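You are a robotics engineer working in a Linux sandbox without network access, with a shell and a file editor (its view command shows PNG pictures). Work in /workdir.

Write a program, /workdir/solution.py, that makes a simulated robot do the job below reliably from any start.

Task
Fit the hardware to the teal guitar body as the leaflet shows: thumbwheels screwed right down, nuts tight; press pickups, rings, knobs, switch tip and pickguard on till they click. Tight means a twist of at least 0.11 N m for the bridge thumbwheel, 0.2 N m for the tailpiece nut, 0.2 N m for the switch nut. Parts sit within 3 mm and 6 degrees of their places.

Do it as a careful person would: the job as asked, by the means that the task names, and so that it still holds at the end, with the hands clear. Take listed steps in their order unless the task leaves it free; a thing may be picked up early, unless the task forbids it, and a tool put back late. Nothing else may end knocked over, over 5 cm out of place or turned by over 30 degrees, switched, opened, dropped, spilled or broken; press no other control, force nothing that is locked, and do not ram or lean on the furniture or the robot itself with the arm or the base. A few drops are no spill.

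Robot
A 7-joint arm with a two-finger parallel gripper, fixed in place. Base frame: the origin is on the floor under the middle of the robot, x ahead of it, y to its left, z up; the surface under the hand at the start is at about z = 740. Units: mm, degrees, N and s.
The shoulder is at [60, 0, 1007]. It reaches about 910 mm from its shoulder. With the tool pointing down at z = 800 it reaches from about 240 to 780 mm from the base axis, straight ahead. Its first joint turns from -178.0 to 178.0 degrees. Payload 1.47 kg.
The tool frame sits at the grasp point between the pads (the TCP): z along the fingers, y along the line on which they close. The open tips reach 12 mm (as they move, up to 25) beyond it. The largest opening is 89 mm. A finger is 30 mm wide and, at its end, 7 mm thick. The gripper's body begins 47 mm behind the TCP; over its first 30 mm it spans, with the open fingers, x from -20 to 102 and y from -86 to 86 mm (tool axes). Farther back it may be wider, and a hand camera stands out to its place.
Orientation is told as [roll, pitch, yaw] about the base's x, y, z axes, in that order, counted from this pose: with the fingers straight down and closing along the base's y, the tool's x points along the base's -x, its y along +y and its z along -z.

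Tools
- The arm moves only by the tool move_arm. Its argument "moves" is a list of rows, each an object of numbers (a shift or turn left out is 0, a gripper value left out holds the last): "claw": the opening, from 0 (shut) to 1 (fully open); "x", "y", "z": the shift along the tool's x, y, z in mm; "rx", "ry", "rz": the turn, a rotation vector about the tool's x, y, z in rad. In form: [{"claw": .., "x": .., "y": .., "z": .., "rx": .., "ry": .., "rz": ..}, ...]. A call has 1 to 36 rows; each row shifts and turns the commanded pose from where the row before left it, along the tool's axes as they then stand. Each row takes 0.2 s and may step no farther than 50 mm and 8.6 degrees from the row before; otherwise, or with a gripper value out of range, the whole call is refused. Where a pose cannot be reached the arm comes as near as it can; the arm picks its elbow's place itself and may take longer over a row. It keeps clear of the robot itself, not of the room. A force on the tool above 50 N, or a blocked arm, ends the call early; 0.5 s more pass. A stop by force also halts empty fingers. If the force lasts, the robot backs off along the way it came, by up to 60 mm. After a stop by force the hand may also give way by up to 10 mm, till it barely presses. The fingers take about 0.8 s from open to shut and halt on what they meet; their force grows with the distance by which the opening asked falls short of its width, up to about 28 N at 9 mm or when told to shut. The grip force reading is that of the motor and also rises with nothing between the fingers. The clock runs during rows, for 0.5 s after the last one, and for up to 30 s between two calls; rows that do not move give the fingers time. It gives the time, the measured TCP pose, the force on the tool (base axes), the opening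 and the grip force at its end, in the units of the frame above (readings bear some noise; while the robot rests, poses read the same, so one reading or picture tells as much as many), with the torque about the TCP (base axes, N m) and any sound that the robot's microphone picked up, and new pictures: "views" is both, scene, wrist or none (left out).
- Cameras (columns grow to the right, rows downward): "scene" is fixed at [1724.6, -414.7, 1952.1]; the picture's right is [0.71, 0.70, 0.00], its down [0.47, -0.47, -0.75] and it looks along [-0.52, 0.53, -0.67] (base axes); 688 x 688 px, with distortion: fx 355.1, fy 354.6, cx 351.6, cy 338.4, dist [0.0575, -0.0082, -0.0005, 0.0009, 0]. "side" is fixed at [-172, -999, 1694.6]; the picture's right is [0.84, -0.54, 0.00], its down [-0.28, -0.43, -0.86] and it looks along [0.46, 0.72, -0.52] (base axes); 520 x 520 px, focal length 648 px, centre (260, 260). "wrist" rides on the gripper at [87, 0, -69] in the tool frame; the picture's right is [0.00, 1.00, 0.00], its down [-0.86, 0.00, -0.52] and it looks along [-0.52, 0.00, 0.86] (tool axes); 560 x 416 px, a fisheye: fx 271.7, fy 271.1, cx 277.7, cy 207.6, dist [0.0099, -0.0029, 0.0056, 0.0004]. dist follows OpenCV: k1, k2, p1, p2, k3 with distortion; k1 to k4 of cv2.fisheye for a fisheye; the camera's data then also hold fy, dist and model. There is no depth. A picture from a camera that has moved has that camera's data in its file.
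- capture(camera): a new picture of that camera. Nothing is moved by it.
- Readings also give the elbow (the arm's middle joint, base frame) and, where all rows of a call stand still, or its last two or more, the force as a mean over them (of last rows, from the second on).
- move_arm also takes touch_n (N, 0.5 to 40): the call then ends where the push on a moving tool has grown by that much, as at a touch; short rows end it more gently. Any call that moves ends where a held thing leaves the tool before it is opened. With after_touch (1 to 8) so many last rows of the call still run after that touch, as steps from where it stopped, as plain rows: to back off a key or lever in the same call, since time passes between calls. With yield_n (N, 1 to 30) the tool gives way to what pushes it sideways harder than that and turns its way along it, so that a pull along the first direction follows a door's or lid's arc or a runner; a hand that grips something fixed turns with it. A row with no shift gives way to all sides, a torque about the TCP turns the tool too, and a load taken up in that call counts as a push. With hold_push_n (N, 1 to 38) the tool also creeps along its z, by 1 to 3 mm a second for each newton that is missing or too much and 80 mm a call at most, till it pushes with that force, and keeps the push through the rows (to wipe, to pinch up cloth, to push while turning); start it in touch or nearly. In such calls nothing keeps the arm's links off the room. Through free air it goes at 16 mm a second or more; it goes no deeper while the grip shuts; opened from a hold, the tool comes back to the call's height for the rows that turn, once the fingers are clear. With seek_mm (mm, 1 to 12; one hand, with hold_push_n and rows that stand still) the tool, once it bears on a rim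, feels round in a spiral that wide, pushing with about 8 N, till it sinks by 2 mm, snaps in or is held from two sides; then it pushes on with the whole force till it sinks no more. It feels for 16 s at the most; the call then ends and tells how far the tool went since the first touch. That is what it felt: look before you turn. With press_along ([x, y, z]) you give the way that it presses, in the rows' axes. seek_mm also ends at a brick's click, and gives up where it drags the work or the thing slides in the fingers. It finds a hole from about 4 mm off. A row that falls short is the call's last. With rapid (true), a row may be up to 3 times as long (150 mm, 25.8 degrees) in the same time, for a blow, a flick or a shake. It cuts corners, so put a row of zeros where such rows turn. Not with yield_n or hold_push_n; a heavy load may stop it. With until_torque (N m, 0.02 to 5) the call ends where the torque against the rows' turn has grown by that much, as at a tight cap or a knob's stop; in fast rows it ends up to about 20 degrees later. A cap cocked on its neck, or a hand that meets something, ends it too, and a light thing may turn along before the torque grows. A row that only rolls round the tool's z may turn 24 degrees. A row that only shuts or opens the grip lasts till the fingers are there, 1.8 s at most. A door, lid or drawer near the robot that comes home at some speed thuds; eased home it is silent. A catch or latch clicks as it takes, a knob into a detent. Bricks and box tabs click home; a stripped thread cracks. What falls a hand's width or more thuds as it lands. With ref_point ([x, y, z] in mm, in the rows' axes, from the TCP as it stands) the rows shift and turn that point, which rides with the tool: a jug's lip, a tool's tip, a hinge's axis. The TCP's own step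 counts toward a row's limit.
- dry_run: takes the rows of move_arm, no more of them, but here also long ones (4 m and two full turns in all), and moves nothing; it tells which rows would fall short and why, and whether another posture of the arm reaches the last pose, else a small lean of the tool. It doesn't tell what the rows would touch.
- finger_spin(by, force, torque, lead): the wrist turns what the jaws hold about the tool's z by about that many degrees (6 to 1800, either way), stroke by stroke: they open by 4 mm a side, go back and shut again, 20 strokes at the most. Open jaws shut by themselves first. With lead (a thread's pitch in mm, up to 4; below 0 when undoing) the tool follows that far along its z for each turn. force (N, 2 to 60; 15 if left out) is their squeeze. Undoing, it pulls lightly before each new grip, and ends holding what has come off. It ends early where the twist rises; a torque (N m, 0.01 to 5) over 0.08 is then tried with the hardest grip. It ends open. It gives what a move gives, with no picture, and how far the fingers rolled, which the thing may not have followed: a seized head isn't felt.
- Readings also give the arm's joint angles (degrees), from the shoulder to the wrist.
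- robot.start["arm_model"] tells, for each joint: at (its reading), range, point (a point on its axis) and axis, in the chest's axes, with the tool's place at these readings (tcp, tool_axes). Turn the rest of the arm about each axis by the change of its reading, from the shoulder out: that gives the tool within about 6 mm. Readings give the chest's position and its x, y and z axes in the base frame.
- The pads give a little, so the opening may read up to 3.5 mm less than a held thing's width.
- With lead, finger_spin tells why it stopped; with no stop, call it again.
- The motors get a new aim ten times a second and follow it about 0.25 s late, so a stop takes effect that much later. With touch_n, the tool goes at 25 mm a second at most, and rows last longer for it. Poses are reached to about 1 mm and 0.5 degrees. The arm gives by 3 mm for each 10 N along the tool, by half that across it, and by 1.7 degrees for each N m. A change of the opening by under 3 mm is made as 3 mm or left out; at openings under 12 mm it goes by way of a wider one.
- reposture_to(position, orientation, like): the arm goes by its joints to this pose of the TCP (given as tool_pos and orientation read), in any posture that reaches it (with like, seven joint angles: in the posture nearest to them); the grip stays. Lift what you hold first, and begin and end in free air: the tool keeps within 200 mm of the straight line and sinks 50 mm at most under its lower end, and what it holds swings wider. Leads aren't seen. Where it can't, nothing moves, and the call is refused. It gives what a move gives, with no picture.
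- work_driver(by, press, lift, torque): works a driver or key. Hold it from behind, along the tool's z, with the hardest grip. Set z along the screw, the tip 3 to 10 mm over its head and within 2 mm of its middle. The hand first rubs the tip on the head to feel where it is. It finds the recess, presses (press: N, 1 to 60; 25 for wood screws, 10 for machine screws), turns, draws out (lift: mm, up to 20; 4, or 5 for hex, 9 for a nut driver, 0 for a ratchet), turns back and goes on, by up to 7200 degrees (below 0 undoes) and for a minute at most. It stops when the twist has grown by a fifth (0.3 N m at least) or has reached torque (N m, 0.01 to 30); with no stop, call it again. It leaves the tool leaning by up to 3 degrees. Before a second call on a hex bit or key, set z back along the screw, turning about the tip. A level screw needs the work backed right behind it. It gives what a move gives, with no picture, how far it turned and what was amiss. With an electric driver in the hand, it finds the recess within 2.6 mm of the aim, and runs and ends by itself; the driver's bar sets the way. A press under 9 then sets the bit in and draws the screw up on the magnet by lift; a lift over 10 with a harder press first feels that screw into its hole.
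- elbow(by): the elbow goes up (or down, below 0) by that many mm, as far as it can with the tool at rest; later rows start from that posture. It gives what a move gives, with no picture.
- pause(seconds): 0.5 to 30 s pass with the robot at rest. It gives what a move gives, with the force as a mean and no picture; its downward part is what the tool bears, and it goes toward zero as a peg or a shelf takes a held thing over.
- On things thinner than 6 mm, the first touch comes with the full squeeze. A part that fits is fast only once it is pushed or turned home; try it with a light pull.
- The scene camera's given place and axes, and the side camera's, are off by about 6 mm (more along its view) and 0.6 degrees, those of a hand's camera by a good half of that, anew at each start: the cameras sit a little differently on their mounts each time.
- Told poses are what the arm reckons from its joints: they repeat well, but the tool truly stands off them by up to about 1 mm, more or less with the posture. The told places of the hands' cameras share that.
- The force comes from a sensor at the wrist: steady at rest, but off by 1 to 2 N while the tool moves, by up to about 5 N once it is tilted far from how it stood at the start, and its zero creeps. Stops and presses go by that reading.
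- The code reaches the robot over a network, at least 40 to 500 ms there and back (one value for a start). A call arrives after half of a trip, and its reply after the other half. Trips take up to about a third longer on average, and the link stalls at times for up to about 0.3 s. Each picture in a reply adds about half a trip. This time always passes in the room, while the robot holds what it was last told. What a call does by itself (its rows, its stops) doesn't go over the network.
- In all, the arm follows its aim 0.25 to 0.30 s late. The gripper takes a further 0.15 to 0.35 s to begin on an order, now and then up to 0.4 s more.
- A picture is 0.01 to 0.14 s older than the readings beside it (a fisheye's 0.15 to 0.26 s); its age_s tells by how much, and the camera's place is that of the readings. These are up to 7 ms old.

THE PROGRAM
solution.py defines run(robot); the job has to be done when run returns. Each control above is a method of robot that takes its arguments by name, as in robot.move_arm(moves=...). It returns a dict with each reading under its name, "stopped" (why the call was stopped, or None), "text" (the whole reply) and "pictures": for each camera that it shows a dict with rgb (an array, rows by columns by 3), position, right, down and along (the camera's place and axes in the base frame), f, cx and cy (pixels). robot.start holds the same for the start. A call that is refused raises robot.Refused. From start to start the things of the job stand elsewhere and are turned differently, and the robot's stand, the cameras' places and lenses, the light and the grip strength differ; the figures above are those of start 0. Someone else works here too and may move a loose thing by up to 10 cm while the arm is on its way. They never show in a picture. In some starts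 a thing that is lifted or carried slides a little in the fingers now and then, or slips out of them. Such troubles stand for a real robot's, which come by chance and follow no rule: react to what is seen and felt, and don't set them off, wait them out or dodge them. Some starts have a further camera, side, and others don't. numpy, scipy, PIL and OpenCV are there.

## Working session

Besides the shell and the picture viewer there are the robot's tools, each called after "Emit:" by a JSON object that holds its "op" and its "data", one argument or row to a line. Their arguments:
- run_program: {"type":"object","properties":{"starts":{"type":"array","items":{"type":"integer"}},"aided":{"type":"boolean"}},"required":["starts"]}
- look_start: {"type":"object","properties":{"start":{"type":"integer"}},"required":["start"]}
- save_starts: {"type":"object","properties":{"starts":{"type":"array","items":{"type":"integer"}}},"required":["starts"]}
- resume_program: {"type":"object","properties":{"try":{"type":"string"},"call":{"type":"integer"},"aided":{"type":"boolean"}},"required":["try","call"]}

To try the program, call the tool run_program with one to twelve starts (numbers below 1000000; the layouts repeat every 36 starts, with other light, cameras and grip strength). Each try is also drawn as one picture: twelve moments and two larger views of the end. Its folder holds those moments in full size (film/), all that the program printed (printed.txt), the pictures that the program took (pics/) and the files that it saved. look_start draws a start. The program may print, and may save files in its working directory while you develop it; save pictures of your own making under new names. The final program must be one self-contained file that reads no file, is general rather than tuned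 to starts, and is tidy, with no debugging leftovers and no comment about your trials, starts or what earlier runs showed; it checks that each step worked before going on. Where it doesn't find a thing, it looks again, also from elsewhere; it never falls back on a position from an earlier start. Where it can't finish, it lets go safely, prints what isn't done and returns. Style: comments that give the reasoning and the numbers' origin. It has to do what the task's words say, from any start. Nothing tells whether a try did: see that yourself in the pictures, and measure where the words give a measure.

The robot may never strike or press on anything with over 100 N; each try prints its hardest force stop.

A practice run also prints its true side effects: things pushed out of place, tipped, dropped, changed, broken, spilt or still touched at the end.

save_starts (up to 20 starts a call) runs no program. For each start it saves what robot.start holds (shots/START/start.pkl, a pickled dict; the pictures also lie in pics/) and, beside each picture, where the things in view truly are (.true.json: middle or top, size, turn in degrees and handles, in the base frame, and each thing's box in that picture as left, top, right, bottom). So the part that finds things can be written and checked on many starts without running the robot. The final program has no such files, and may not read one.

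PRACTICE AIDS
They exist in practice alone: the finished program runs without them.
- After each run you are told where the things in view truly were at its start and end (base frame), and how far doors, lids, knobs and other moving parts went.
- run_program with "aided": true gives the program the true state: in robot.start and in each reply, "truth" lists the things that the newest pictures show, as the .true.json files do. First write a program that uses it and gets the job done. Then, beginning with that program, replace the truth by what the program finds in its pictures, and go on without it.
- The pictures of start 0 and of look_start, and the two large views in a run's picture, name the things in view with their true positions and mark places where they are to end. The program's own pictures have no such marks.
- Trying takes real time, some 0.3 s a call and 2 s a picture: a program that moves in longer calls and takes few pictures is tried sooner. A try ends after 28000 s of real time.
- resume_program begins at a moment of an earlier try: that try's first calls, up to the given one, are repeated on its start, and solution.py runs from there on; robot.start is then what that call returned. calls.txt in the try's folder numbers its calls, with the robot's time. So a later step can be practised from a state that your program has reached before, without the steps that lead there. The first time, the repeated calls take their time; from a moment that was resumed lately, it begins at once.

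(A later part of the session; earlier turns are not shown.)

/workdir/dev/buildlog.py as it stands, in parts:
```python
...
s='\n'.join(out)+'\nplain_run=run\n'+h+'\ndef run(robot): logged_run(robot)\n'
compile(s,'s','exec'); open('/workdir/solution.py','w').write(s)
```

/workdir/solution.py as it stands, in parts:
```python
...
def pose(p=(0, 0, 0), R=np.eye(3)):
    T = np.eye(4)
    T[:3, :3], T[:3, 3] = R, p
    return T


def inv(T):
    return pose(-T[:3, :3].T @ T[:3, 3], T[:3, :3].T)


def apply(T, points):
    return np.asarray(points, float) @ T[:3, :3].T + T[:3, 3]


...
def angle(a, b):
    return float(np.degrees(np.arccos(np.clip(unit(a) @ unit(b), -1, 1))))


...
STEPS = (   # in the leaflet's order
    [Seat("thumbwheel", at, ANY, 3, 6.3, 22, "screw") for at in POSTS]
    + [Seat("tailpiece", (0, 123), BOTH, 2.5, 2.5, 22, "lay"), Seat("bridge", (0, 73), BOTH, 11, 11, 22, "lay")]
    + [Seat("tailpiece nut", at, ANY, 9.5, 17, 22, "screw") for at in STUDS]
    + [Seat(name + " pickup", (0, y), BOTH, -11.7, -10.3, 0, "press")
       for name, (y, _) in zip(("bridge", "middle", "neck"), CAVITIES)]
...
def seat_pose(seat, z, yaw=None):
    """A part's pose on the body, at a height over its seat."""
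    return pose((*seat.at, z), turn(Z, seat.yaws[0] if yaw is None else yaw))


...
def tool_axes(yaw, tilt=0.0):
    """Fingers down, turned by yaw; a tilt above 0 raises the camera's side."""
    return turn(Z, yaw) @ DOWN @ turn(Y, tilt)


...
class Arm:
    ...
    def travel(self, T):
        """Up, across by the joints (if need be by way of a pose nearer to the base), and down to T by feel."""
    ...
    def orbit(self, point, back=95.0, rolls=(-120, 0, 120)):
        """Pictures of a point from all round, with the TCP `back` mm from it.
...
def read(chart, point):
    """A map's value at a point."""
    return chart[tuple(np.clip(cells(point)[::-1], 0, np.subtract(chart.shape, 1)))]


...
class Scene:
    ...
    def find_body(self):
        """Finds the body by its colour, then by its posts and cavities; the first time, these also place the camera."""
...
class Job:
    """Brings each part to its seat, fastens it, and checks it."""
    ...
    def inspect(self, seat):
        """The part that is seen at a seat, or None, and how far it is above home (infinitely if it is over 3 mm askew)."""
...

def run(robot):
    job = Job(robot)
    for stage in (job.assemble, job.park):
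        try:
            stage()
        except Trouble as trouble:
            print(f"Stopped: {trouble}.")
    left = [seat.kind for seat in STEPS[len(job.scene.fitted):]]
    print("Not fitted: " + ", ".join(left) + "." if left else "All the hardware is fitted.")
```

Emit:
{"op": "run_program", "data": {
  "starts": [2059,2063,2064,2065,2066,2067,2068,2069,2070,2071,2072,2073]
}}

```text
start 2059: the program ran to its end; ended at 2877 s after 1333 calls; force stops 0; side effects: none; picture: runs/036_start2059/film.png
truly, at the start (base frame, mm): guitar body middle [659.0, -77.0, 777.0], turned -90.0 degrees; guitar bridge middle [683.0, 305.0, 755.0], turned 0.0 degrees; tailpiece middle [720.0, 230.0, 756.0], turned 0.0 degrees; control plate middle [768.0, 265.0, 757.0], turned -90.0 degrees; bridge thumbwheel middle [535.0, 327.0, 752.0], turned -90.0 degrees; bridge thumbwheel middle [546.0, 247.0, 752.0], turned -43.0 degrees; tailpiece nut middle [718.0, 378.0, 752.0], turned -1.0 degrees; tailpiece nut middle [641.0, 265.0, 754.0], turned -90.0 degrees; neck pickup middle [526.0, -491.0, 761.0], turned 95.0 degrees; middle pickup middle [471.0, -408.0, 749.0], turned 80.0 degrees; bridge pickup middle [473.0, -309.0, 753.0], turned 16.0 degrees; pickup ring middle [657.0, -350.0, 752.0], turned 109.0 degrees; pickup ring middle [662.0, -470.0, 752.0], turned -90.0 degrees; switch nut middle [505.0, 203.0, 751.0], turned 105.0 degrees; switch tip middle [682.0, 224.0, 754.0], turned 179.0 degrees; dome knob middle [605.0, 379.0, 751.0], turned 1.0 degrees
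truly, at the end (base frame, mm): guitar body middle [659.0, -77.0, 777.0], turned -90.0 degrees; guitar bridge middle [664.0, -1.0, 802.0], turned -90.0 degrees; tailpiece middle [662.0, 48.0, 795.0], turned 90.0 degrees; control plate middle [569.0, -26.0, 785.0], turned -91.0 degrees; bridge thumbwheel middle [700.0, -1.0, 791.0], turned -41.0 degrees; bridge thumbwheel middle [626.0, -1.0, 791.0], turned -40.0 degrees; tailpiece nut middle [704.0, 49.0, 800.0], turned 7.0 degrees; tailpiece nut middle [622.0, 49.0, 800.0], turned 58.0 degrees; neck pickup middle [664.0, -163.0, 786.0], turned 90.0 degrees; middle pickup middle [663.0, -106.0, 786.0], turned 91.0 degrees; bridge pickup middle [663.0, -49.0, 786.0], turned 90.0 degrees; pickup ring middle [663.0, -49.0, 789.0], turned -90.0 degrees; pickup ring middle [664.0, -163.0, 789.0], turned 90.0 degrees; switch nut middle [569.0, -89.0, 791.0], turned 133.0 degrees; switch tip middle [569.0, -89.0, 812.0], turned -74.0 degrees; dome knob middle [569.0, -37.0, 800.0], turned 173.0 degrees
the part slipped out of the fingers; trying again
All the hardware is fitted.

start 2063: the program ran to its end; ended at 2454 s after 1141 calls; force stops 0; side effects: none; picture: runs/036_start2063/film.png
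truly, at the start (base frame, mm): guitar body middle [609.0, -77.0, 777.0], turned -90.0 degrees; guitar bridge middle [643.0, 342.0, 755.0], turned -1.0 degrees; tailpiece middle [670.0, 230.0, 756.0], turned 0.0 degrees; control plate middle [718.0, 265.0, 757.0], turned -90.0 degrees; bridge thumbwheel middle [485.0, 327.0, 752.0], turned -90.0 degrees; bridge thumbwheel middle [485.0, 265.0, 752.0], turned -90.0 degrees; tailpiece nut middle [589.0, 374.0, 749.0], turned -104.0 degrees; tailpiece nut middle [592.0, 254.0, 754.0], turned -78.0 degrees; neck pickup middle [476.0, -499.0, 761.0], turned 114.0 degrees; middle pickup middle [444.0, -326.0, 754.0], turned 180.0 degrees; bridge pickup middle [457.0, -408.0, 761.0], turned -127.0 degrees; pickup ring middle [613.0, -368.0, 752.0], turned -90.0 degrees; pickup ring middle [613.0, -458.0, 752.0], turned -90.0 degrees; switch nut middle [511.0, 214.0, 752.0], turned 112.0 degrees; switch tip middle [580.0, 153.0, 746.0], turned -80.0 degrees; dome knob middle [370.0, 324.0, 749.0], turned -135.0 degrees
truly, at the end (base frame, mm): guitar body middle [609.0, -78.0, 777.0], turned -90.0 degrees; guitar bridge middle [613.0, -2.0, 802.0], turned 90.0 degrees; tailpiece middle [612.0, 47.0, 795.0], turned -90.0 degrees; control plate middle [520.0, -27.0, 785.0], turned -91.0 degrees; bridge thumbwheel middle [576.0, -2.0, 791.0], turned -85.0 degrees; bridge thumbwheel middle [650.0, -2.0, 791.0], turned 110.0 degrees; tailpiece nut middle [654.0, 48.0, 800.0], turned 4.0 degrees; tailpiece nut middle [572.0, 48.0, 800.0], turned 146.0 degrees; neck pickup middle [614.0, -164.0, 786.0], turned 90.0 degrees; middle pickup middle [614.0, -107.0, 786.0], turned 90.0 degrees; bridge pickup middle [614.0, -50.0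, 785.0], turned -90.0 degrees; pickup ring middle [614.0, -50.0, 789.0], turned -90.0 degrees; pickup ring middle [614.0, -164.0, 789.0], turned -90.0 degrees; switch nut middle [520.0, -90.0, 791.0], turned -102.0 degrees; switch tip middle [520.0, -90.0, 812.0], turned 14.0 degrees; dome knob middle [519.0, 42.0, 800.0], turned 123.0 degrees
the part slipped out of the fingers; trying again
All the hardware is fitted.

start 2064: the program ran to its end; ended at 2306 s after 1022 calls; force stops 0; side effects: none; picture: runs/036_start2064/film.png
truly, at the start (base frame, mm): guitar body middle [609.0, 23.0, 777.0], turned -90.0 degrees; guitar bridge middle [633.0, 405.0, 755.0], turned 0.0 degrees; tailpiece middle [670.0, 404.0, 756.0], turned 2.0 degrees; control plate middle [718.0, 365.0, 757.0], turned -90.0 degrees; bridge thumbwheel middle [545.0, 472.0, 749.0], turned -131.0 degrees; bridge thumbwheel middle [485.0, 365.0, 752.0], turned -90.0 degrees; tailpiece nut middle [593.0, 475.0, 748.0], turned 126.0 degrees; tailpiece nut middle [591.0, 338.0, 754.0], turned 20.0 degrees; neck pickup middle [389.0, -289.0, 753.0], turned 164.0 degrees; middle pickup middle [512.0, -255.0, 761.0], turned -90.0 degrees; bridge pickup middle [503.0, -335.0, 761.0], turned -19.0 degrees; pickup ring middle [612.0, -280.0, 752.0], turned -90.0 degrees; pickup ring middle [612.0, -370.0, 752.0], turned -90.0 degrees; switch nut middle [485.0, 303.0, 752.0], turned -90.0 degrees; switch tip middle [532.0, 270.0, 754.0], turned -168.0 degrees; dome knob middle [417.0, 433.0, 749.0], turned 168.0 degrees
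truly, at the end (base frame, mm): guitar body middle [608.0, 22.0, 777.0], turned -90.0 degrees; guitar bridge middle [613.0, 98.0, 802.0], turned 91.0 degrees; tailpiece middle [610.0, 147.0, 795.0], turned -90.0 degrees; control plate middle [519.0, 73.0, 785.0], turned -90.0 degrees; bridge thumbwheel middle [649.0, 99.0, 791.0], turned 34.0 degrees; bridge thumbwheel middle [575.0, 98.0, 791.0], turned -143.0 degrees; tailpiece nut middle [570.0, 148.0, 800.0], turned 143.0 degrees; tailpiece nut middle [652.0, 149.0, 800.0], turned -131.0 degrees; neck pickup middle [613.0, -64.0, 785.0], turned -90.0 degrees; middle pickup middle [613.0, -7.0, 786.0], turned 91.0 degrees; bridge pickup middle [612.0, 50.0, 786.0], turned -90.0 degrees; pickup ring middle [612.0, 50.0, 789.0], turned -89.0 degrees; pickup ring middle [613.0, -64.0, 789.0], turned 90.0 degrees; switch nut middle [518.0, 10.0, 791.0], turned -97.0 degrees; switch tip middle [518.0, 10.0, 811.0], turned 74.0 degrees; dome knob middle [518.0, 102.0, 800.0], turned 63.0 degrees
All the hardware is fitted.

start 2065: the program ran to its end; ended at 2362 s after 1153 calls; force stops 0; side effects: none; picture: runs/036_start2065/film.png
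truly, at the start (base frame, mm): guitar body middle [659.0, -77.0, 777.0], turned -90.0 degrees; guitar bridge middle [683.0, 305.0, 755.0], turned 0.0 degrees; tailpiece middle [720.0, 230.0, 756.0], turned 0.0 degrees; control plate middle [768.0, 265.0, 757.0], turned -90.0 degrees; bridge thumbwheel middle [535.0, 327.0, 752.0], turned -90.0 degrees; bridge thumbwheel middle [535.0, 265.0, 752.0], turned -90.0 degrees; tailpiece nut middle [561.0, 375.0, 748.0], turned 179.0 degrees; tailpiece nut middle [641.0, 265.0, 754.0], turned -90.0 degrees; neck pickup middle [439.0, -458.0, 753.0], turned -171.0 degrees; middle pickup middle [578.0, -323.0, 757.0], turned 90.0 degrees; bridge pickup middle [494.0, -330.0, 759.0], turned -124.0 degrees; pickup ring middle [662.0, -380.0, 752.0], turned -90.0 degrees; pickup ring middle [662.0, -470.0, 752.0], turned -90.0 degrees; switch nut middle [511.0, 166.0, 751.0], turned -4.0 degrees; switch tip middle [686.0, 221.0, 754.0], turned 135.0 degrees; dome knob middle [462.0, 344.0, 749.0], turned -147.0 degrees
truly, at the end (base frame, mm): guitar body middle [659.0, -77.0, 777.0], turned -90.0 degrees; guitar bridge middle [664.0, -1.0, 802.0], turned 90.0 degrees; tailpiece middle [663.0, 48.0, 795.0], turned 90.0 degrees; control plate middle [570.0, -26.0, 785.0], turned -91.0 degrees; bridge thumbwheel middle [627.0, -1.0, 791.0], turned 13.0 degrees; bridge thumbwheel middle [701.0, -1.0, 791.0], turned 18.0 degrees; tailpiece nut middle [705.0, 49.0, 800.0], turned 170.0 degrees; tailpiece nut middle [623.0, 49.0, 800.0], turned 4.0 degrees; neck pickup middle [664.0, -163.0, 785.0], turned -90.0 degrees; middle pickup middle [664.0, -106.0, 786.0], turned 90.0 degrees; bridge pickup middle [664.0, -49.0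, 786.0], turned -90.0 degrees; pickup ring middle [664.0, -49.0, 789.0], turned -91.0 degrees; pickup ring middle [664.0, -163.0, 789.0], turned 90.0 degrees; switch nut middle [570.0, -89.0, 791.0], turned 35.0 degrees; switch tip middle [570.0, -89.0, 811.0], turned 70.0 degrees; dome knob middle [570.0, 3.0, 800.0], turned 159.0 degrees
the thumbwheel is no longer where it was; trying again
All the hardware is fitted.

start 2066: the program ran to its end; ended at 2693 s after 1064 calls; force stops 0; side effects: none; picture: runs/036_start2066/film.png
truly, at the start (base frame, mm): guitar body middle [652.0, -36.0, 777.0], turned -86.0 degrees; guitar bridge middle [694.0, 303.0, 755.0], turned -173.0 degrees; tailpiece middle [734.0, 285.0, 756.0], turned 2.0 degrees; control plate middle [781.0, 321.0, 757.0], turned -88.0 degrees; bridge thumbwheel middle [547.0, 388.0, 752.0], turned 27.0 degrees; bridge thumbwheel middle [548.0, 314.0, 752.0], turned -88.0 degrees; tailpiece nut middle [637.0, 396.0, 754.0], turned -89.0 degrees; tailpiece nut middle [654.0, 317.0, 754.0], turned -88.0 degrees; neck pickup middle [374.0, -336.0, 753.0], turned -76.0 degrees; middle pickup middle [488.0, -324.0, 753.0], turned -180.0 degrees; bridge pickup middle [580.0, -375.0, 761.0], turned 167.0 degrees; pickup ring middle [662.0, -330.0, 752.0], turned -90.0 degrees; pickup ring middle [662.0, -420.0, 752.0], turned -90.0 degrees; switch nut middle [527.0, 241.0, 752.0], turned 163.0 degrees; switch tip middle [612.0, 219.0, 754.0], turned -108.0 degrees; dome knob middle [492.0, 409.0, 749.0], turned -72.0 degrees
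truly, at the end (base frame, mm): guitar body middle [652.0, -35.0, 777.0], turned -86.0 degrees; guitar bridge middle [652.0, 41.0, 802.0], turned 94.0 degrees; tailpiece middle [647.0, 90.0, 795.0], turned -86.0 degrees; control plate middle [559.0, 10.0, 785.0], turned -87.0 degrees; bridge thumbwheel middle [614.0, 38.0, 791.0], turned -123.0 degrees; bridge thumbwheel middle [688.0, 43.0, 791.0], turned -87.0 degrees; tailpiece nut middle [689.0, 94.0, 800.0], turned 177.0 degrees; tailpiece nut middle [607.0, 88.0, 800.0], turned -90.0 degrees; neck pickup middle [662.0, -121.0, 785.0], turned -86.0 degrees; middle pickup middle [658.0, -64.0, 786.0], turned 94.0 degrees; bridge pickup middle [655.0, -7.0, 786.0], turned 94.0 degrees; pickup ring middle [655.0, -7.0, 789.0], turned -87.0 degrees; pickup ring middle [662.0, -121.0, 789.0], turned 93.0 degrees; switch nut middle [563.0, -53.0, 791.0], turned 112.0 degrees; switch tip middle [563.0, -53.0, 811.0], turned 80.0 degrees; dome knob middle [560.0, -1.0, 800.0], turned 133.0 degrees
the fingers didn't close on the control plate's sides; trying again
All the hardware is fitted.

start 2067: the program ran to its end; ended at 2830 s after 1252 calls; force stops 0; side effects: none; picture: runs/036_start2067/film.png
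truly, at the start (base frame, mm): guitar body middle [653.0, -14.0, 777.0], turned -92.0 degrees; guitar bridge middle [749.0, 430.0, 747.0], turned 98.0 degrees; tailpiece middle [528.0, 426.0, 748.0], turned 90.0 degrees; control plate middle [768.0, 315.0, 757.0], turned -90.0 degrees; bridge thumbwheel middle [535.0, 377.0, 752.0], turned -90.0 degrees; bridge thumbwheel middle [535.0, 315.0, 752.0], turned -90.0 degrees; tailpiece nut middle [641.0, 377.0, 754.0], turned -90.0 degrees; tailpiece nut middle [641.0, 315.0, 754.0], turned -90.0 degrees; neck pickup middle [447.0, -464.0, 753.0], turned -148.0 degrees; middle pickup middle [560.0, -286.0, 757.0], turned 78.0 degrees; bridge pickup middle [562.0, -365.0, 761.0], turned -90.0 degrees; pickup ring middle [662.0, -330.0, 752.0], turned -90.0 degrees; pickup ring middle [662.0, -420.0, 752.0], turned -90.0 degrees; switch nut middle [501.0, 248.0, 749.0], turned 11.0 degrees; switch tip middle [634.0, 414.0, 754.0], turned 77.0 degrees; dome knob middle [476.0, 356.0, 749.0], turned 33.0 degrees
truly, at the end (base frame, mm): guitar body middle [652.0, -14.0, 777.0], turned -92.0 degrees; guitar bridge middle [661.0, 61.0, 802.0], turned 88.0 degrees; tailpiece middle [661.0, 111.0, 795.0], turned -92.0 degrees; control plate middle [565.0, 42.0, 785.0], turned -92.0 degrees; bridge thumbwheel middle [623.0, 63.0, 791.0], turned 15.0 degrees; bridge thumbwheel middle [697.0, 60.0, 791.0], turned 126.0 degrees; tailpiece nut middle [621.0, 113.0, 800.0], turned -95.0 degrees; tailpiece nut middle [703.0, 110.0, 800.0], turned -40.0 degrees; neck pickup middle [654.0, -100.0, 786.0], turned -92.0 degrees; middle pickup middle [656.0, -43.0, 786.0], turned 88.0 degrees; bridge pickup middle [658.0, 14.0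, 787.0], turned -92.0 degrees; pickup ring middle [658.0, 14.0, 789.0], turned -92.0 degrees; pickup ring middle [654.0, -100.0, 789.0], turned -92.0 degrees; switch nut middle [563.0, -22.0, 791.0], turned 95.0 degrees; switch tip middle [563.0, -22.0, 811.0], turned 123.0 degrees; dome knob middle [568.0, 109.0, 800.0], turned -20.0 degrees
the part slipped out of the fingers; trying again
the part slipped out of the fingers; trying again
All the hardware is fitted.

start 2068: the program ran to its end; ended at 2779 s after 1215 calls; force stops 0; side effects: none; picture: runs/036_start2068/film.png
truly, at the start (base frame, mm): guitar body middle [659.0, -77.0, 777.0], turned -90.0 degrees; guitar bridge middle [707.0, 347.0, 755.0], turned 36.0 degrees; tailpiece middle [720.0, 230.0, 756.0], turned 0.0 degrees; control plate middle [768.0, 265.0, 757.0], turned -90.0 degrees; bridge thumbwheel middle [535.0, 327.0, 752.0], turned -90.0 degrees; bridge thumbwheel middle [535.0, 265.0, 752.0], turned -90.0 degrees; tailpiece nut middle [641.0, 327.0, 754.0], turned -90.0 degrees; tailpiece nut middle [641.0, 265.0, 754.0], turned -90.0 degrees; neck pickup middle [494.0, -526.0, 758.0], turned 4.0 degrees; middle pickup middle [604.0, -384.0, 757.0], turned -166.0 degrees; bridge pickup middle [519.0, -438.0, 761.0], turned -14.0 degrees; pickup ring middle [427.0, -334.0, 744.0], turned 10.0 degrees; pickup ring middle [662.0, -352.0, 752.0], turned -2.0 degrees; switch nut middle [502.0, 197.0, 749.0], turned -63.0 degrees; switch tip middle [685.0, 156.0, 749.0], turned -79.0 degrees; dome knob middle [516.0, 374.0, 753.0], turned 68.0 degrees
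truly, at the end (base frame, mm): guitar body middle [659.0, -78.0, 777.0], turned -90.0 degrees; guitar bridge middle [664.0, -2.0, 802.0], turned 90.0 degrees; tailpiece middle [662.0, 48.0, 795.0], turned 90.0 degrees; control plate middle [569.0, -27.0, 785.0], turned -91.0 degrees; bridge thumbwheel middle [700.0, -1.0, 791.0], turned -91.0 degrees; bridge thumbwheel middle [626.0, -2.0, 791.0], turned 107.0 degrees; tailpiece nut middle [704.0, 49.0, 800.0], turned -142.0 degrees; tailpiece nut middle [622.0, 48.0, 800.0], turned 159.0 degrees; neck pickup middle [664.0, -163.0, 786.0], turned 90.0 degrees; middle pickup middle [664.0, -106.0, 786.0], turned 91.0 degrees; bridge pickup middle [663.0, -49.0, 786.0], turned -90.0 degrees; pickup ring middle [664.0, -163.0, 789.0], turned -89.0 degrees; pickup ring middle [663.0, -49.0, 789.0], turned -90.0 degrees; switch nut middle [570.0, -90.0, 791.0], turned 17.0 degrees; switch tip middle [570.0, -90.0, 811.0], turned 170.0 degrees; dome knob middle [569.0, -38.0, 800.0], turned 75.0 degrees
the fingers didn't close on the switch tip's sides; trying again
All the hardware is fitted.

start 2069: the program ran to its end; ended at 2439 s after 1052 calls; force stops 0; side effects: none; picture: runs/036_start2069/film.png
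truly, at the start (base frame, mm): guitar body middle [600.0, -23.0, 777.0], turned -92.0 degrees; guitar bridge middle [633.0, 355.0, 755.0], turned 0.0 degrees; tailpiece middle [670.0, 280.0, 756.0], turned 0.0 degrees; control plate middle [718.0, 315.0, 757.0], turned -90.0 degrees; bridge thumbwheel middle [485.0, 377.0, 752.0], turned -90.0 degrees; bridge thumbwheel middle [485.0, 315.0, 752.0], turned -90.0 degrees; tailpiece nut middle [591.0, 377.0, 754.0], turned -90.0 degrees; tailpiece nut middle [591.0, 315.0, 754.0], turned -90.0 degrees; neck pickup middle [398.0, -412.0, 753.0], turned 139.0 degrees; middle pickup middle [464.0, -279.0, 757.0], turned 132.0 degrees; bridge pickup middle [512.0, -365.0, 761.0], turned -90.0 degrees; pickup ring middle [578.0, -285.0, 752.0], turned -51.0 degrees; pickup ring middle [612.0, -420.0, 752.0], turned -90.0 degrees; switch nut middle [485.0, 253.0, 752.0], turned -90.0 degrees; switch tip middle [599.0, 435.0, 746.0], turned -106.0 degrees; dome knob middle [542.0, 425.0, 753.0], turned -79.0 degrees
truly, at the end (base frame, mm): guitar body middle [599.0, -23.0, 777.0], turned -92.0 degrees; guitar bridge middle [608.0, 53.0, 802.0], turned 87.0 degrees; tailpiece middle [609.0, 102.0, 795.0], turned -92.0 degrees; control plate middle [512.0, 32.0, 785.0], turned -93.0 degrees; bridge thumbwheel middle [644.0, 51.0, 791.0], turned -91.0 degrees; bridge thumbwheel middle [570.0, 54.0, 791.0], turned -95.0 degrees; tailpiece nut middle [568.0, 104.0, 800.0], turned 108.0 degrees; tailpiece nut middle [650.0, 101.0, 800.0], turned 163.0 degrees; neck pickup middle [600.0, -109.0, 786.0], turned -92.0 degrees; middle pickup middle [603.0, -52.0, 786.0], turned -92.0 degrees; bridge pickup middle [605.0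, 5.0, 785.0], turned 88.0 degrees; pickup ring middle [605.0, 5.0, 789.0], turned 87.0 degrees; pickup ring middle [600.0, -109.0, 789.0], turned 87.0 degrees; switch nut middle [510.0, -31.0, 791.0], turned 114.0 degrees; switch tip middle [510.0, -31.0, 811.0], turned -83.0 degrees; dome knob middle [514.0, 61.0, 800.0], turned 122.0 degrees
All the hardware is fitted.

start 2070: the program ran to its end; ended at 2920 s after 1300 calls; force stops 0; side effects: none; picture: runs/036_start2070/film.png
truly, at the start (base frame, mm): guitar body middle [609.0, 73.0, 777.0], turned -90.0 degrees; guitar bridge middle [633.0, 455.0, 755.0], turned 0.0 degrees; tailpiece middle [670.0, 380.0, 756.0], turned 0.0 degrees; control plate middle [718.0, 415.0, 757.0], turned -90.0 degrees; bridge thumbwheel middle [485.0, 477.0, 752.0], turned -90.0 degrees; bridge thumbwheel middle [485.0, 415.0, 752.0], turned -90.0 degrees; tailpiece nut middle [575.0, 521.0, 751.0], turned -25.0 degrees; tailpiece nut middle [591.0, 415.0, 754.0], turned -90.0 degrees; neck pickup middle [360.0, -360.0, 753.0], turned 101.0 degrees; middle pickup middle [438.0, -186.0, 754.0], turned 180.0 degrees; bridge pickup middle [494.0, -256.0, 761.0], turned 93.0 degrees; pickup ring middle [611.0, -184.0, 752.0], turned 110.0 degrees; pickup ring middle [612.0, -320.0, 752.0], turned -90.0 degrees; switch nut middle [472.0, 307.0, 749.0], turned 128.0 degrees; switch tip middle [641.0, 363.0, 754.0], turned 75.0 degrees; dome knob middle [526.0, 454.0, 757.0], turned 144.0 degrees
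truly, at the end (base frame, mm): guitar body middle [607.0, 72.0, 777.0], turned -90.0 degrees; guitar bridge middle [611.0, 148.0, 802.0], turned -90.0 degrees; tailpiece middle [611.0, 197.0, 795.0], turned 90.0 degrees; control plate middle [518.0, 125.0, 785.0], turned -90.0 degrees; bridge thumbwheel middle [649.0, 148.0, 791.0], turned -96.0 degrees; bridge thumbwheel middle [575.0, 148.0, 791.0], turned 114.0 degrees; tailpiece nut middle [653.0, 198.0, 800.0], turned -88.0 degrees; tailpiece nut middle [571.0, 198.0, 800.0], turned 111.0 degrees; neck pickup middle [612.0, -14.0, 786.0], turned -90.0 degrees; middle pickup middle [612.0, 43.0, 786.0], turned 90.0 degrees; bridge pickup middle [612.0, 100.0, 785.0], turned -90.0 degrees; pickup ring middle [612.0, 100.0, 789.0], turned 89.0 degrees; pickup ring middle [612.0, -14.0, 789.0], turned 89.0 degrees; switch nut middle [518.0, 60.0, 791.0], turned 108.0 degrees; switch tip middle [518.0, 60.0, 812.0], turned 69.0 degrees; dome knob middle [518.0, 112.0, 800.0], turned -166.0 degrees
the part slipped out of the fingers; trying again
the part slipped out of the fingers; trying again
the pickguard has slid too far in the fingers; trying again
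All the hardware is fitted.

start 2071: the program ran to its end; ended at 2606 s after 1177 calls; force stops 0; side effects: none; picture: runs/036_start2071/film.png
truly, at the start (base frame, mm): guitar body middle [659.0, -77.0, 777.0], turned -90.0 degrees; guitar bridge middle [683.0, 305.0, 755.0], turned 0.0 degrees; tailpiece middle [720.0, 230.0, 756.0], turned 0.0 degrees; control plate middle [768.0, 265.0, 757.0], turned -90.0 degrees; bridge thumbwheel middle [578.0, 370.0, 750.0], turned -145.0 degrees; bridge thumbwheel middle [535.0, 265.0, 752.0], turned -90.0 degrees; tailpiece nut middle [641.0, 327.0, 754.0], turned -90.0 degrees; tailpiece nut middle [683.0, 203.0, 754.0], turned -97.0 degrees; neck pickup middle [390.0, -477.0, 753.0], turned -132.0 degrees; middle pickup middle [567.0, -395.0, 757.0], turned 130.0 degrees; bridge pickup middle [472.0, -321.0, 753.0], turned 154.0 degrees; pickup ring middle [659.0, -361.0, 752.0], turned -30.0 degrees; pickup ring middle [662.0, -470.0, 752.0], turned -90.0 degrees; switch nut middle [517.0, 173.0, 752.0], turned -179.0 degrees; switch tip middle [641.0, 203.0, 758.0], turned -90.0 degrees; dome knob middle [599.0, 316.0, 757.0], turned 76.0 degrees
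truly, at the end (base frame, mm): guitar body middle [658.0, -78.0, 777.0], turned -90.0 degrees; guitar bridge middle [664.0, -2.0, 802.0], turned 90.0 degrees; tailpiece middle [663.0, 47.0, 795.0], turned 91.0 degrees; control plate middle [570.0, -25.0, 785.0], turned -90.0 degrees; bridge thumbwheel middle [700.0, -2.0, 791.0], turned 66.0 degrees; bridge thumbwheel middle [626.0, -2.0, 791.0], turned -99.0 degrees; tailpiece nut middle [622.0, 48.0, 800.0], turned -94.0 degrees; tailpiece nut middle [704.0, 48.0, 800.0], turned 160.0 degrees; neck pickup middle [663.0, -164.0, 785.0], turned 90.0 degrees; middle pickup middle [663.0, -107.0, 786.0], turned 90.0 degrees; bridge pickup middle [663.0, -50.0, 786.0], turned -90.0 degrees; pickup ring middle [663.0, -50.0, 789.0], turned -91.0 degrees; pickup ring middle [663.0, -164.0, 789.0], turned -90.0 degrees; switch nut middle [569.0, -90.0, 791.0], turned 20.0 degrees; switch tip middle [569.0, -90.0, 812.0], turned -102.0 degrees; dome knob middle [569.0, 2.0, 800.0], turned 74.0 degrees
the tailpiece nut is no longer where it was; trying again
All the hardware is fitted.

start 2072: the program ran to its end; ended at 4004 s after 1715 calls; force stops 0; side effects: none; picture: runs/036_start2072/film.png
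truly, at the start (base frame, mm): guitar body middle [617.0, -24.0, 777.0], turned -90.0 degrees; guitar bridge middle [633.0, 355.0, 755.0], turned 0.0 degrees; tailpiece middle [670.0, 280.0, 756.0], turned 0.0 degrees; control plate middle [718.0, 315.0, 757.0], turned -90.0 degrees; bridge thumbwheel middle [485.0, 377.0, 752.0], turned -90.0 degrees; bridge thumbwheel middle [485.0, 315.0, 752.0], turned -90.0 degrees; tailpiece nut middle [577.0, 421.0, 751.0], turned -104.0 degrees; tailpiece nut middle [591.0, 315.0, 754.0], turned -90.0 degrees; neck pickup middle [512.0, -437.0, 761.0], turned -90.0 degrees; middle pickup middle [450.0, -257.0, 754.0], turned 73.0 degrees; bridge pickup middle [421.0, -357.0, 753.0], turned 167.0 degrees; pickup ring middle [573.0, -318.0, 752.0], turned -146.0 degrees; pickup ring middle [612.0, -420.0, 752.0], turned -90.0 degrees; switch nut middle [485.0, 253.0, 752.0], turned -90.0 degrees; switch tip middle [585.0, 207.0, 746.0], turned -98.0 degrees; dome knob middle [530.0, 434.0, 751.0], turned -179.0 degrees
truly, at the end (base frame, mm): guitar body middle [617.0, -24.0, 777.0], turned -90.0 degrees; guitar bridge middle [623.0, 51.0, 802.0], turned -91.0 degrees; tailpiece middle [621.0, 101.0, 795.0], turned 90.0 degrees; control plate middle [528.0, 27.0, 785.0], turned -91.0 degrees; bridge thumbwheel middle [585.0, 52.0, 791.0], turned 123.0 degrees; bridge thumbwheel middle [659.0, 52.0, 791.0], turned 118.0 degrees; tailpiece nut middle [663.0, 102.0, 800.0], turned 97.0 degrees; tailpiece nut middle [581.0, 102.0, 800.0], turned -78.0 degrees; neck pickup middle [621.0, -110.0, 786.0], turned 90.0 degrees; middle pickup middle [621.0, -53.0, 786.0], turned -90.0 degrees; bridge pickup middle [622.0,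 4.0, 786.0], turned -90.0 degrees; pickup ring middle [622.0, 4.0, 789.0], turned 90.0 degrees; pickup ring middle [621.0, -110.0, 789.0], turned 90.0 degrees; switch nut middle [527.0, -36.0, 791.0], turned -147.0 degrees; switch tip middle [527.0, -36.0, 811.0], turned 119.0 degrees; dome knob middle [528.0, 16.0, 800.0], turned -63.0 degrees
the part slipped out of the fingers; trying again
the part slipped out of the fingers; trying again
the part slipped out of the fingers; trying again
the part slipped out of the fingers; trying again
the fingers don't get round the tailpiece nut; trying again
the part slipped out of the fingers; trying again
All the hardware is fitted.

start 2073: the program ran to its end; ended at 3318 s after 1602 calls; force stops 0; side effects: none; picture: runs/036_start2073/film.png
truly, at the start (base frame, mm): guitar body middle [659.0, -77.0, 777.0], turned -90.0 degrees; guitar bridge middle [683.0, 305.0, 755.0], turned 0.0 degrees; tailpiece middle [685.0, 188.0, 756.0], turned -163.0 degrees; control plate middle [768.0, 265.0, 757.0], turned -90.0 degrees; bridge thumbwheel middle [535.0, 327.0, 752.0], turned -90.0 degrees; bridge thumbwheel middle [535.0, 265.0, 752.0], turned -90.0 degrees; tailpiece nut middle [641.0, 327.0, 754.0], turned -90.0 degrees; tailpiece nut middle [641.0, 265.0, 754.0], turned -90.0 degrees; neck pickup middle [496.0, -505.0, 759.0], turned -92.0 degrees; middle pickup middle [471.0, -301.0, 749.0], turned 129.0 degrees; bridge pickup middle [485.0, -413.0, 758.0], turned -126.0 degrees; pickup ring middle [662.0, -380.0, 752.0], turned -90.0 degrees; pickup ring middle [662.0, -470.0, 752.0], turned -90.0 degrees; switch nut middle [485.0, 145.0, 744.0], turned 108.0 degrees; switch tip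 middle [715.0, 307.0, 754.0], turned 173.0 degrees; dome knob middle [415.0, 343.0, 749.0], turned -24.0 degrees
truly, at the end (base frame, mm): guitar body middle [658.0, -78.0, 777.0], turned -90.0 degrees; guitar bridge middle [663.0, -1.0, 802.0], turned 90.0 degrees; tailpiece middle [661.0, 47.0, 795.0], turned -90.0 degrees; control plate middle [569.0, -26.0, 785.0], turned -91.0 degrees; bridge thumbwheel middle [699.0, -1.0, 791.0], turned -89.0 degrees; bridge thumbwheel middle [625.0, -2.0, 791.0], turned -31.0 degrees; tailpiece nut middle [703.0, 49.0, 800.0], turned -87.0 degrees; tailpiece nut middle [621.0, 48.0, 800.0], turned 59.0 degrees; neck pickup middle [663.0, -164.0, 786.0], turned -90.0 degrees; middle pickup middle [663.0, -107.0, 786.0], turned 90.0 degrees; bridge pickup middle [663.0, -50.0, 786.0], turned 91.0 degrees; pickup ring middle [663.0, -50.0, 789.0], turned -90.0 degrees; pickup ring middle [663.0, -164.0, 789.0], turned -90.0 degrees; switch nut middle [569.0, -90.0, 791.0], turned 165.0 degrees; switch tip middle [569.0, -90.0, 811.0], turned -99.0 degrees; dome knob middle [568.0, 42.0, 800.0], turned -179.0 degrees
the part slipped out of the fingers; trying again
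the thumbwheel doesn't get tight; trying again
the part slipped out of the fingers; trying again
the part slipped out of the fingers; trying again
All the hardware is fitted.
```

```bash
cd /workdir; for d in runs/036_*; do cmp $d/solution.py solution.py; echo -n "$(tail -1 $d/calls.txt | cut -d' ' -f1) "; done; echo; cp solution.py old/solution_b036.py; cat > /tmp/a.py <<'E'
import glob,cv2,numpy as np
runs=sorted(glob.glob('/workdir/runs/036_*'))
tiles=[]
for r in runs:
    im=cv2.imread(r+'/film.png')
    t=im[600:760,690:1230].copy()
    cv2.putText(t,r[-4:],(5,150),0,0.6,(0,0,255),2)
    tiles.append(t)
rows=[np.hstack(tiles[i:i+2]) for i in range(0,12,2)]
cv2.imwrite('/workdir/v/end036.png',np.vstack(rows))
E
python /tmp/a.py
```

```text
1330 1141 1022 1152 1063 1251 1215 1052 1300 1176 1714 1601 
```

View /workdir/v/end036.png

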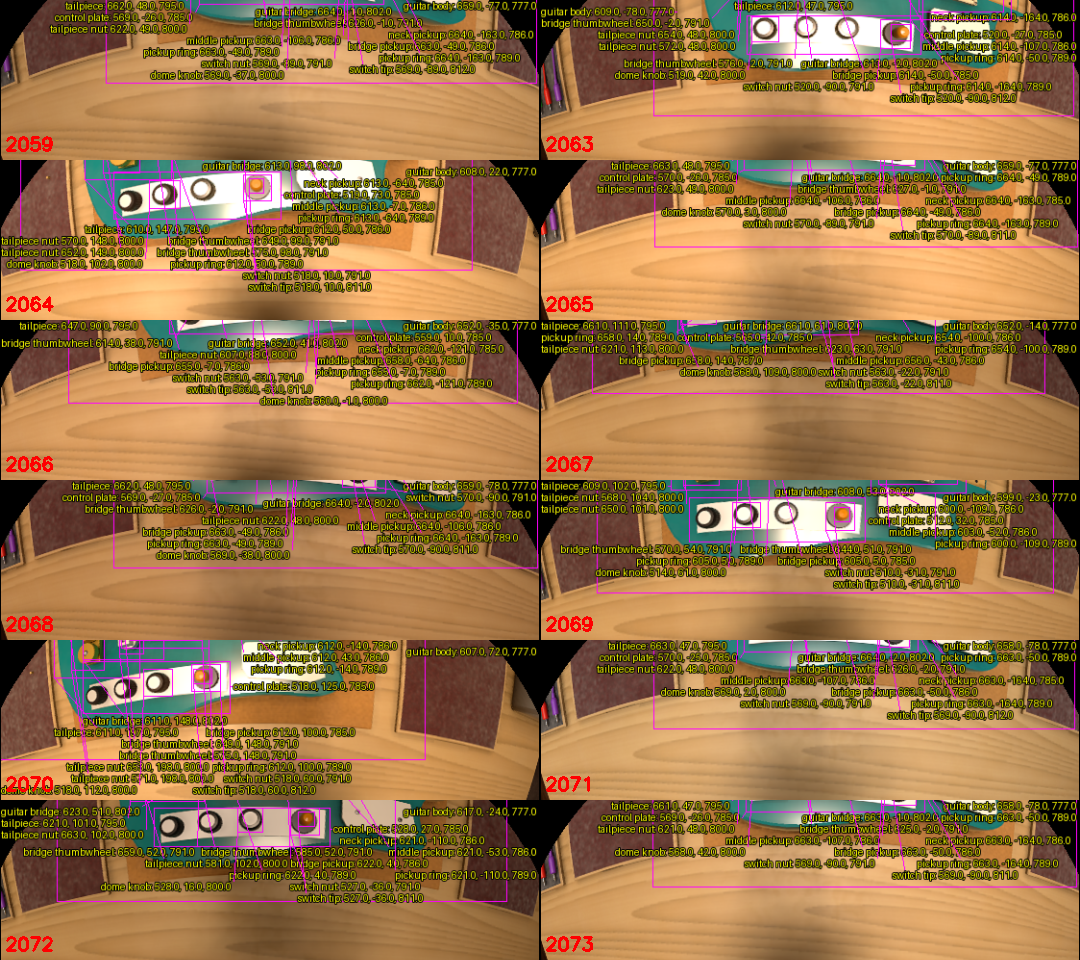

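```bash
cd /workdir; python - <<'E'
s=open('/workdir/old/solution_b036.py').read()
s=s.replace('def run(robot):','def whole_job(robot):')+'''

def run(robot):
    if robot.start["time_s"] < 100:
        return whole_job(robot)
    job = Job(robot); arm, scene = job.arm, job.scene
    arm.travel(pose((393, -30, 1056), tool_axes(0)))
    scene.fitted = [(s.kind, seat_pose(s, s.z)) for s in STEPS]
    scene.find_body()
    out = []
    for k in range(len(STEPS) - 5, len(STEPS)):
        seat = STEPS[k]
        if seat.kind == "switch tip":
            continue
        scene.fitted = [(s.kind, seat_pose(s, s.z)) for j, s in enumerate(STEPS) if j != k]
        part, above = job.inspect(seat)
        off = inv(scene.B @ seat_pose(seat, seat.z)) @ part.T if part else None
        out.append("%s %s" % (seat.kind, "NOT SEEN" if part is None else "off %s tilt %.0f yaw %.0f q %.2f" % (
            off[:3, 3].round(1).tolist(), angle(off[:3, 2], Z), 0 if seat.kind == "knob" else np.degrees(np.arctan2(off[1, 0], off[0, 0])), part.quality)))
    print("; ".join(out))
    arm.orbit(apply(scene.B, (-30, 0, 0)), 230)
'''
open('/workdir/solution.py','w').write(s)
E
sed -n '/    def orbit/,/^def hand_room/p' solution.py | head -32
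```

```text
    def orbit(self, point, back=95.0, rolls=(-120, 0, 120)):
        """Pictures of a point from all round, with the TCP `back` mm from it.

        Only the wrist rolls, which carries the camera in a circle and adds no error of the other joints.
        The hand leans where it can't reach otherwise, or would sweep through something tall.
        """
        rolls = sorted(rolls, reverse=bool(self.q[6] > 0))
        for lean in range(0, 61, 8):
            R = tool_axes(self.azimuth(point) + 180, lean)
            T = pose(point - back * R[:, 2], R)
            T = T @ pose(-max(0, CRUISE - 10 - self.lowest(T)) / -R[2, 2] * Z)
            q = self.posture(T)
            if q is not None and q[3] > 30 and self.clear(T):
                break
        self.travel(T @ pose(R=turn(Z, rolls[0])))
        pics, readings = [], []
        for change in np.diff(rolls, prepend=rolls[0]):
            count = int(abs(change) // 23) + 1   # a row that only rolls may turn 24 degrees
            self.call("move_arm", moves=[{"rz": float(np.radians(change) / count)}] * count + [{}] * 2)
            pics.append(self.look())
            readings.append(self.told)
        if not self.offsets:
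            # Round a full circle the readings' bias cancels, which leaves the camera's told place on the tool.
            steps = [nudge_between(MOUNT, inv(told) @ pic.place) for told, pic in zip(readings, pics)]
            self.eye.told = nudged(MOUNT, np.mean(steps, 0))
        self.offsets += [nudge_between(told, pic.tool) for told, pic in zip(readings, pics)]
        return pics


# ---------------------------------------------------------------- Grasps

SIDES = np.arange(-14, 14.1, 1.0)   # shifts of a grasp along the tool's x that are tried: half a finger's width
```

Emit:
{"op": "resume_program", "data": {
  "try": "036_start2073",
  "call": 1601
}}

```text
start 2073: the program ran to its end; ended at 3403 s after 46 calls; force stops 0; side effects: none; picture: runs/037_start2073/film.png
truly, at the start (base frame, mm): guitar body middle [659.0, -77.0, 777.0], turned -90.0 degrees; guitar bridge middle [683.0, 305.0, 755.0], turned 0.0 degrees; tailpiece middle [685.0, 188.0, 756.0], turned -163.0 degrees; control plate middle [768.0, 265.0, 757.0], turned -90.0 degrees; bridge thumbwheel middle [535.0, 327.0, 752.0], turned -90.0 degrees; bridge thumbwheel middle [535.0, 265.0, 752.0], turned -90.0 degrees; tailpiece nut middle [641.0, 327.0, 754.0], turned -90.0 degrees; tailpiece nut middle [641.0, 265.0, 754.0], turned -90.0 degrees; neck pickup middle [496.0, -505.0, 759.0], turned -92.0 degrees; middle pickup middle [471.0, -301.0, 749.0], turned 129.0 degrees; bridge pickup middle [485.0, -413.0, 758.0], turned -126.0 degrees; pickup ring middle [662.0, -380.0, 752.0], turned -90.0 degrees; pickup ring middle [662.0, -470.0, 752.0], turned -90.0 degrees; switch nut middle [485.0, 145.0, 744.0], turned 108.0 degrees; switch tip middle [715.0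, 307.0, 754.0], turned 173.0 degrees; dome knob middle [415.0, 343.0, 749.0], turned -24.0 degrees
truly, at the end (base frame, mm): guitar body middle [658.0, -77.0, 777.0], turned -90.0 degrees; guitar bridge middle [663.0, -1.0, 802.0], turned 90.0 degrees; tailpiece middle [661.0, 47.0, 795.0], turned -90.0 degrees; control plate middle [569.0, -26.0, 785.0], turned -90.0 degrees; bridge thumbwheel middle [699.0, -1.0, 791.0], turned -89.0 degrees; bridge thumbwheel middle [625.0, -2.0, 791.0], turned -31.0 degrees; tailpiece nut middle [703.0, 49.0, 800.0], turned -87.0 degrees; tailpiece nut middle [621.0, 48.0, 800.0], turned 59.0 degrees; neck pickup middle [663.0, -163.0, 786.0], turned -89.0 degrees; middle pickup middle [663.0, -106.0, 786.0], turned 91.0 degrees; bridge pickup middle [663.0, -49.0, 786.0], turned 91.0 degrees; pickup ring middle [663.0, -50.0, 790.0], turned -90.0 degrees; pickup ring middle [663.0, -163.0, 790.0], turned -89.0 degrees; switch nut middle [569.0, -90.0, 791.0], turned 164.0 degrees; switch tip middle [618.0, -96.0, 790.0], turned -156.0 degrees; dome knob middle [568.0, 42.0, 800.0], turned -179.0 degrees
knob off [0.3, 0.4, -0.1] tilt 1 yaw 0 q 0.70; knob off [-0.6, 0.4, 0.9] tilt 2 yaw 0 q 0.71; knob off [-0.7, -0.3, 0.7] tilt 1 yaw 0 q 0.71; pickguard off [-1.0, -0.5, -0.0] tilt 1 yaw 0 q 0.71
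```

```bash
cd /workdir; ls -d runs/037*; ls runs/037*/pics | grep png | sort -n | tail -4
```

```text
runs/037_start2073
1703_wrist.png
1706_wrist.png
1708_wrist.png
1710_wrist.png
```

```bash
cd /workdir; cp solution.py old/inspect_harness.py; cp old/solution_b036.py solution.py; cmp solution.py runs/036_start2073/solution.py && echo restored; ls runs/037_start2073 runs/037_start2073/film; ls runs/037_start2073/pics | grep png | sort -n | tr '\n' ' '; echo; head -3 runs/037_start2073/calls.txt; tail -3 runs/037_start2073/calls.txt; ls runs/036_start2073/pics | grep png | sort -n | tail -22 | tr '\n' ' '; ls -l --time-style=full-iso runs/037_start2073 | head
```

```text
restored
runs/037_start2073:
calls.txt
film
film.png
pics
printed.txt
solution.py

runs/037_start2073/film:
00_0s.png
01_56s.png
02_123s.png
03_200s.png
04_279s.png
05_747s.png
06_1074s.png
07_1648s.png
08_1929s.png
09_2370s.png
10_2803s.png
11_3403s.png
1666_wrist.png 1669_wrist.png 1671_wrist.png 1673_wrist.png 1675_wrist.png 1678_wrist.png 1680_wrist.png 1682_wrist.png 1685_wrist.png 1687_wrist.png 1689_wrist.png 1692_wrist.png 1694_wrist.png 1696_wrist.png 1699_wrist.png 1701_wrist.png 1703_wrist.png 1706_wrist.png 1708_wrist.png 1710_wrist.png 
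1 0.1 s capture
2 3.7 s reposture_to
3 4.8 s move_arm
1645 3400.6 s capture
1646 3402.8 s move_arm
1647 3402.8 s capture
1497_wrist.png 1500_wrist.png 1502_wrist.png 1504_wrist.png 1507_wrist.png 1509_wrist.png 1511_wrist.png 1516_wrist.png 1536_wrist.png 1538_wrist.png 1540_wrist.png 1546_wrist.png 1568_wrist.png 1570_wrist.png 1572_wrist.png 1578_wrist.png 1588_wrist.png 1608_wrist.png 1610_wrist.png 1612_wrist.png 1618_wrist.png 1630_wrist.png total 1444
-rw-r--r-- 1 agent agent   36718 1970-01-01 00:00:00.000000000 +0000 calls.txt
drwxr-xr-x 2 agent agent    4096 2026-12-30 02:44:52.047454229 +0000 film
-rw-r--r-- 1 agent agent 1316306 1970-01-01 00:00:00.000000000 +0000 film.png
drwxr-xr-x 2 agent agent    4096 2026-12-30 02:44:03.475239634 +0000 pics
-rw-r--r-- 1 agent agent     195 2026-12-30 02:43:56.275451877 +0000 printed.txt
-rw-r--r-- 1 agent agent  106546 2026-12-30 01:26:38.949895973 +0000 solution.py
```

View /workdir/runs/037_start2073/film.png

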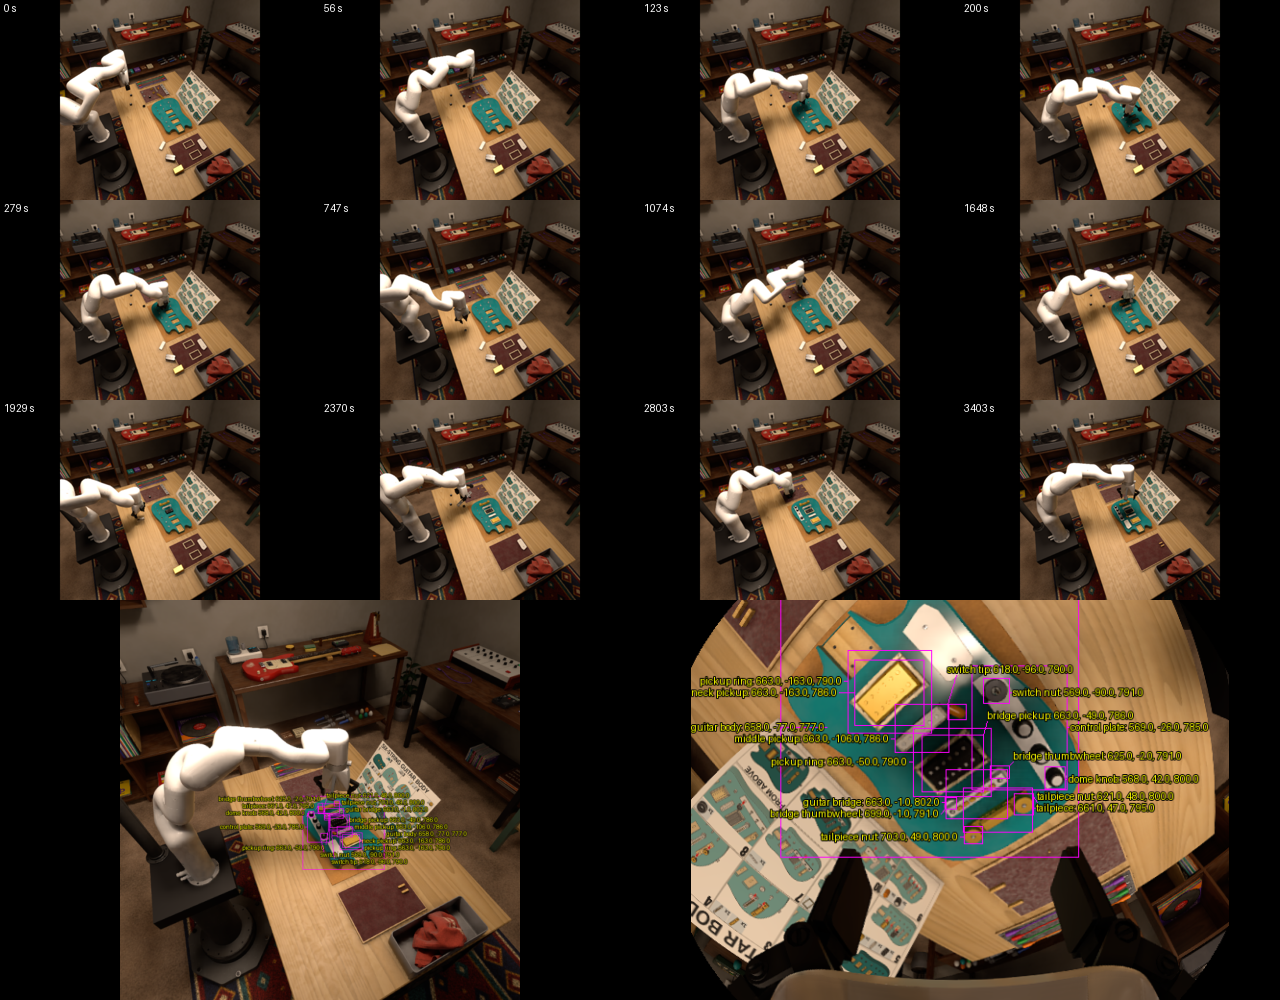

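```bash
cd /workdir; python - <<'E'
import cv2,numpy as np
T=[]
for run,n in (('036_start2073',1588),('036_start2073',1630),('037_start2073',1666),('037_start2073',1669)):
    im=cv2.imread(f'runs/{run}/pics/{n}_wrist.png'); cv2.putText(im,f'{run} {n}',(5,405),0,0.6,(0,255,255),2); T.append(im)
cv2.imwrite('v/s.png',np.vstack([np.hstack(T[:2]),np.hstack(T[2:])]))
E
diff <(head -1601 runs/037_start2073/calls.txt) runs/036_start2073/calls.txt | head -12; diff <(head -1601 runs/037_start2073/calls.txt) runs/036_start2073/calls.txt | grep -c '^<'; paste <(sed -n '200p;400p;800p;1200p;1500p;1601p' runs/037_start2073/calls.txt) <(sed -n '200p;400p;800p;1200p;1500p;1601p' runs/036_start2073/calls.txt)
```

```text
651,652c651,652
< 651 1773.0 s reposture_to
< 652 1774.0 s move_arm
---
> 651 1773.1 s reposture_to
> 652 1774.1 s move_arm
654c654
< 654 1780.9 s move_arm
---
> 654 1781.0 s move_arm
664,665c664,665
< 664 1793.8 s capture
923
200 425.0 s move_arm	200 425.0 s move_arm
400 1097.2 s move_arm	400 1097.2 s move_arm
800 1994.5 s move_arm	800 1994.9 s move_arm
1200 2758.3 s move_arm	1200 2749.8 s move_arm
1500 3179.5 s move_arm	1500 3169.5 s move_arm
1601 3325.5 s move_arm	1601 3317.8 s move_arm
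```

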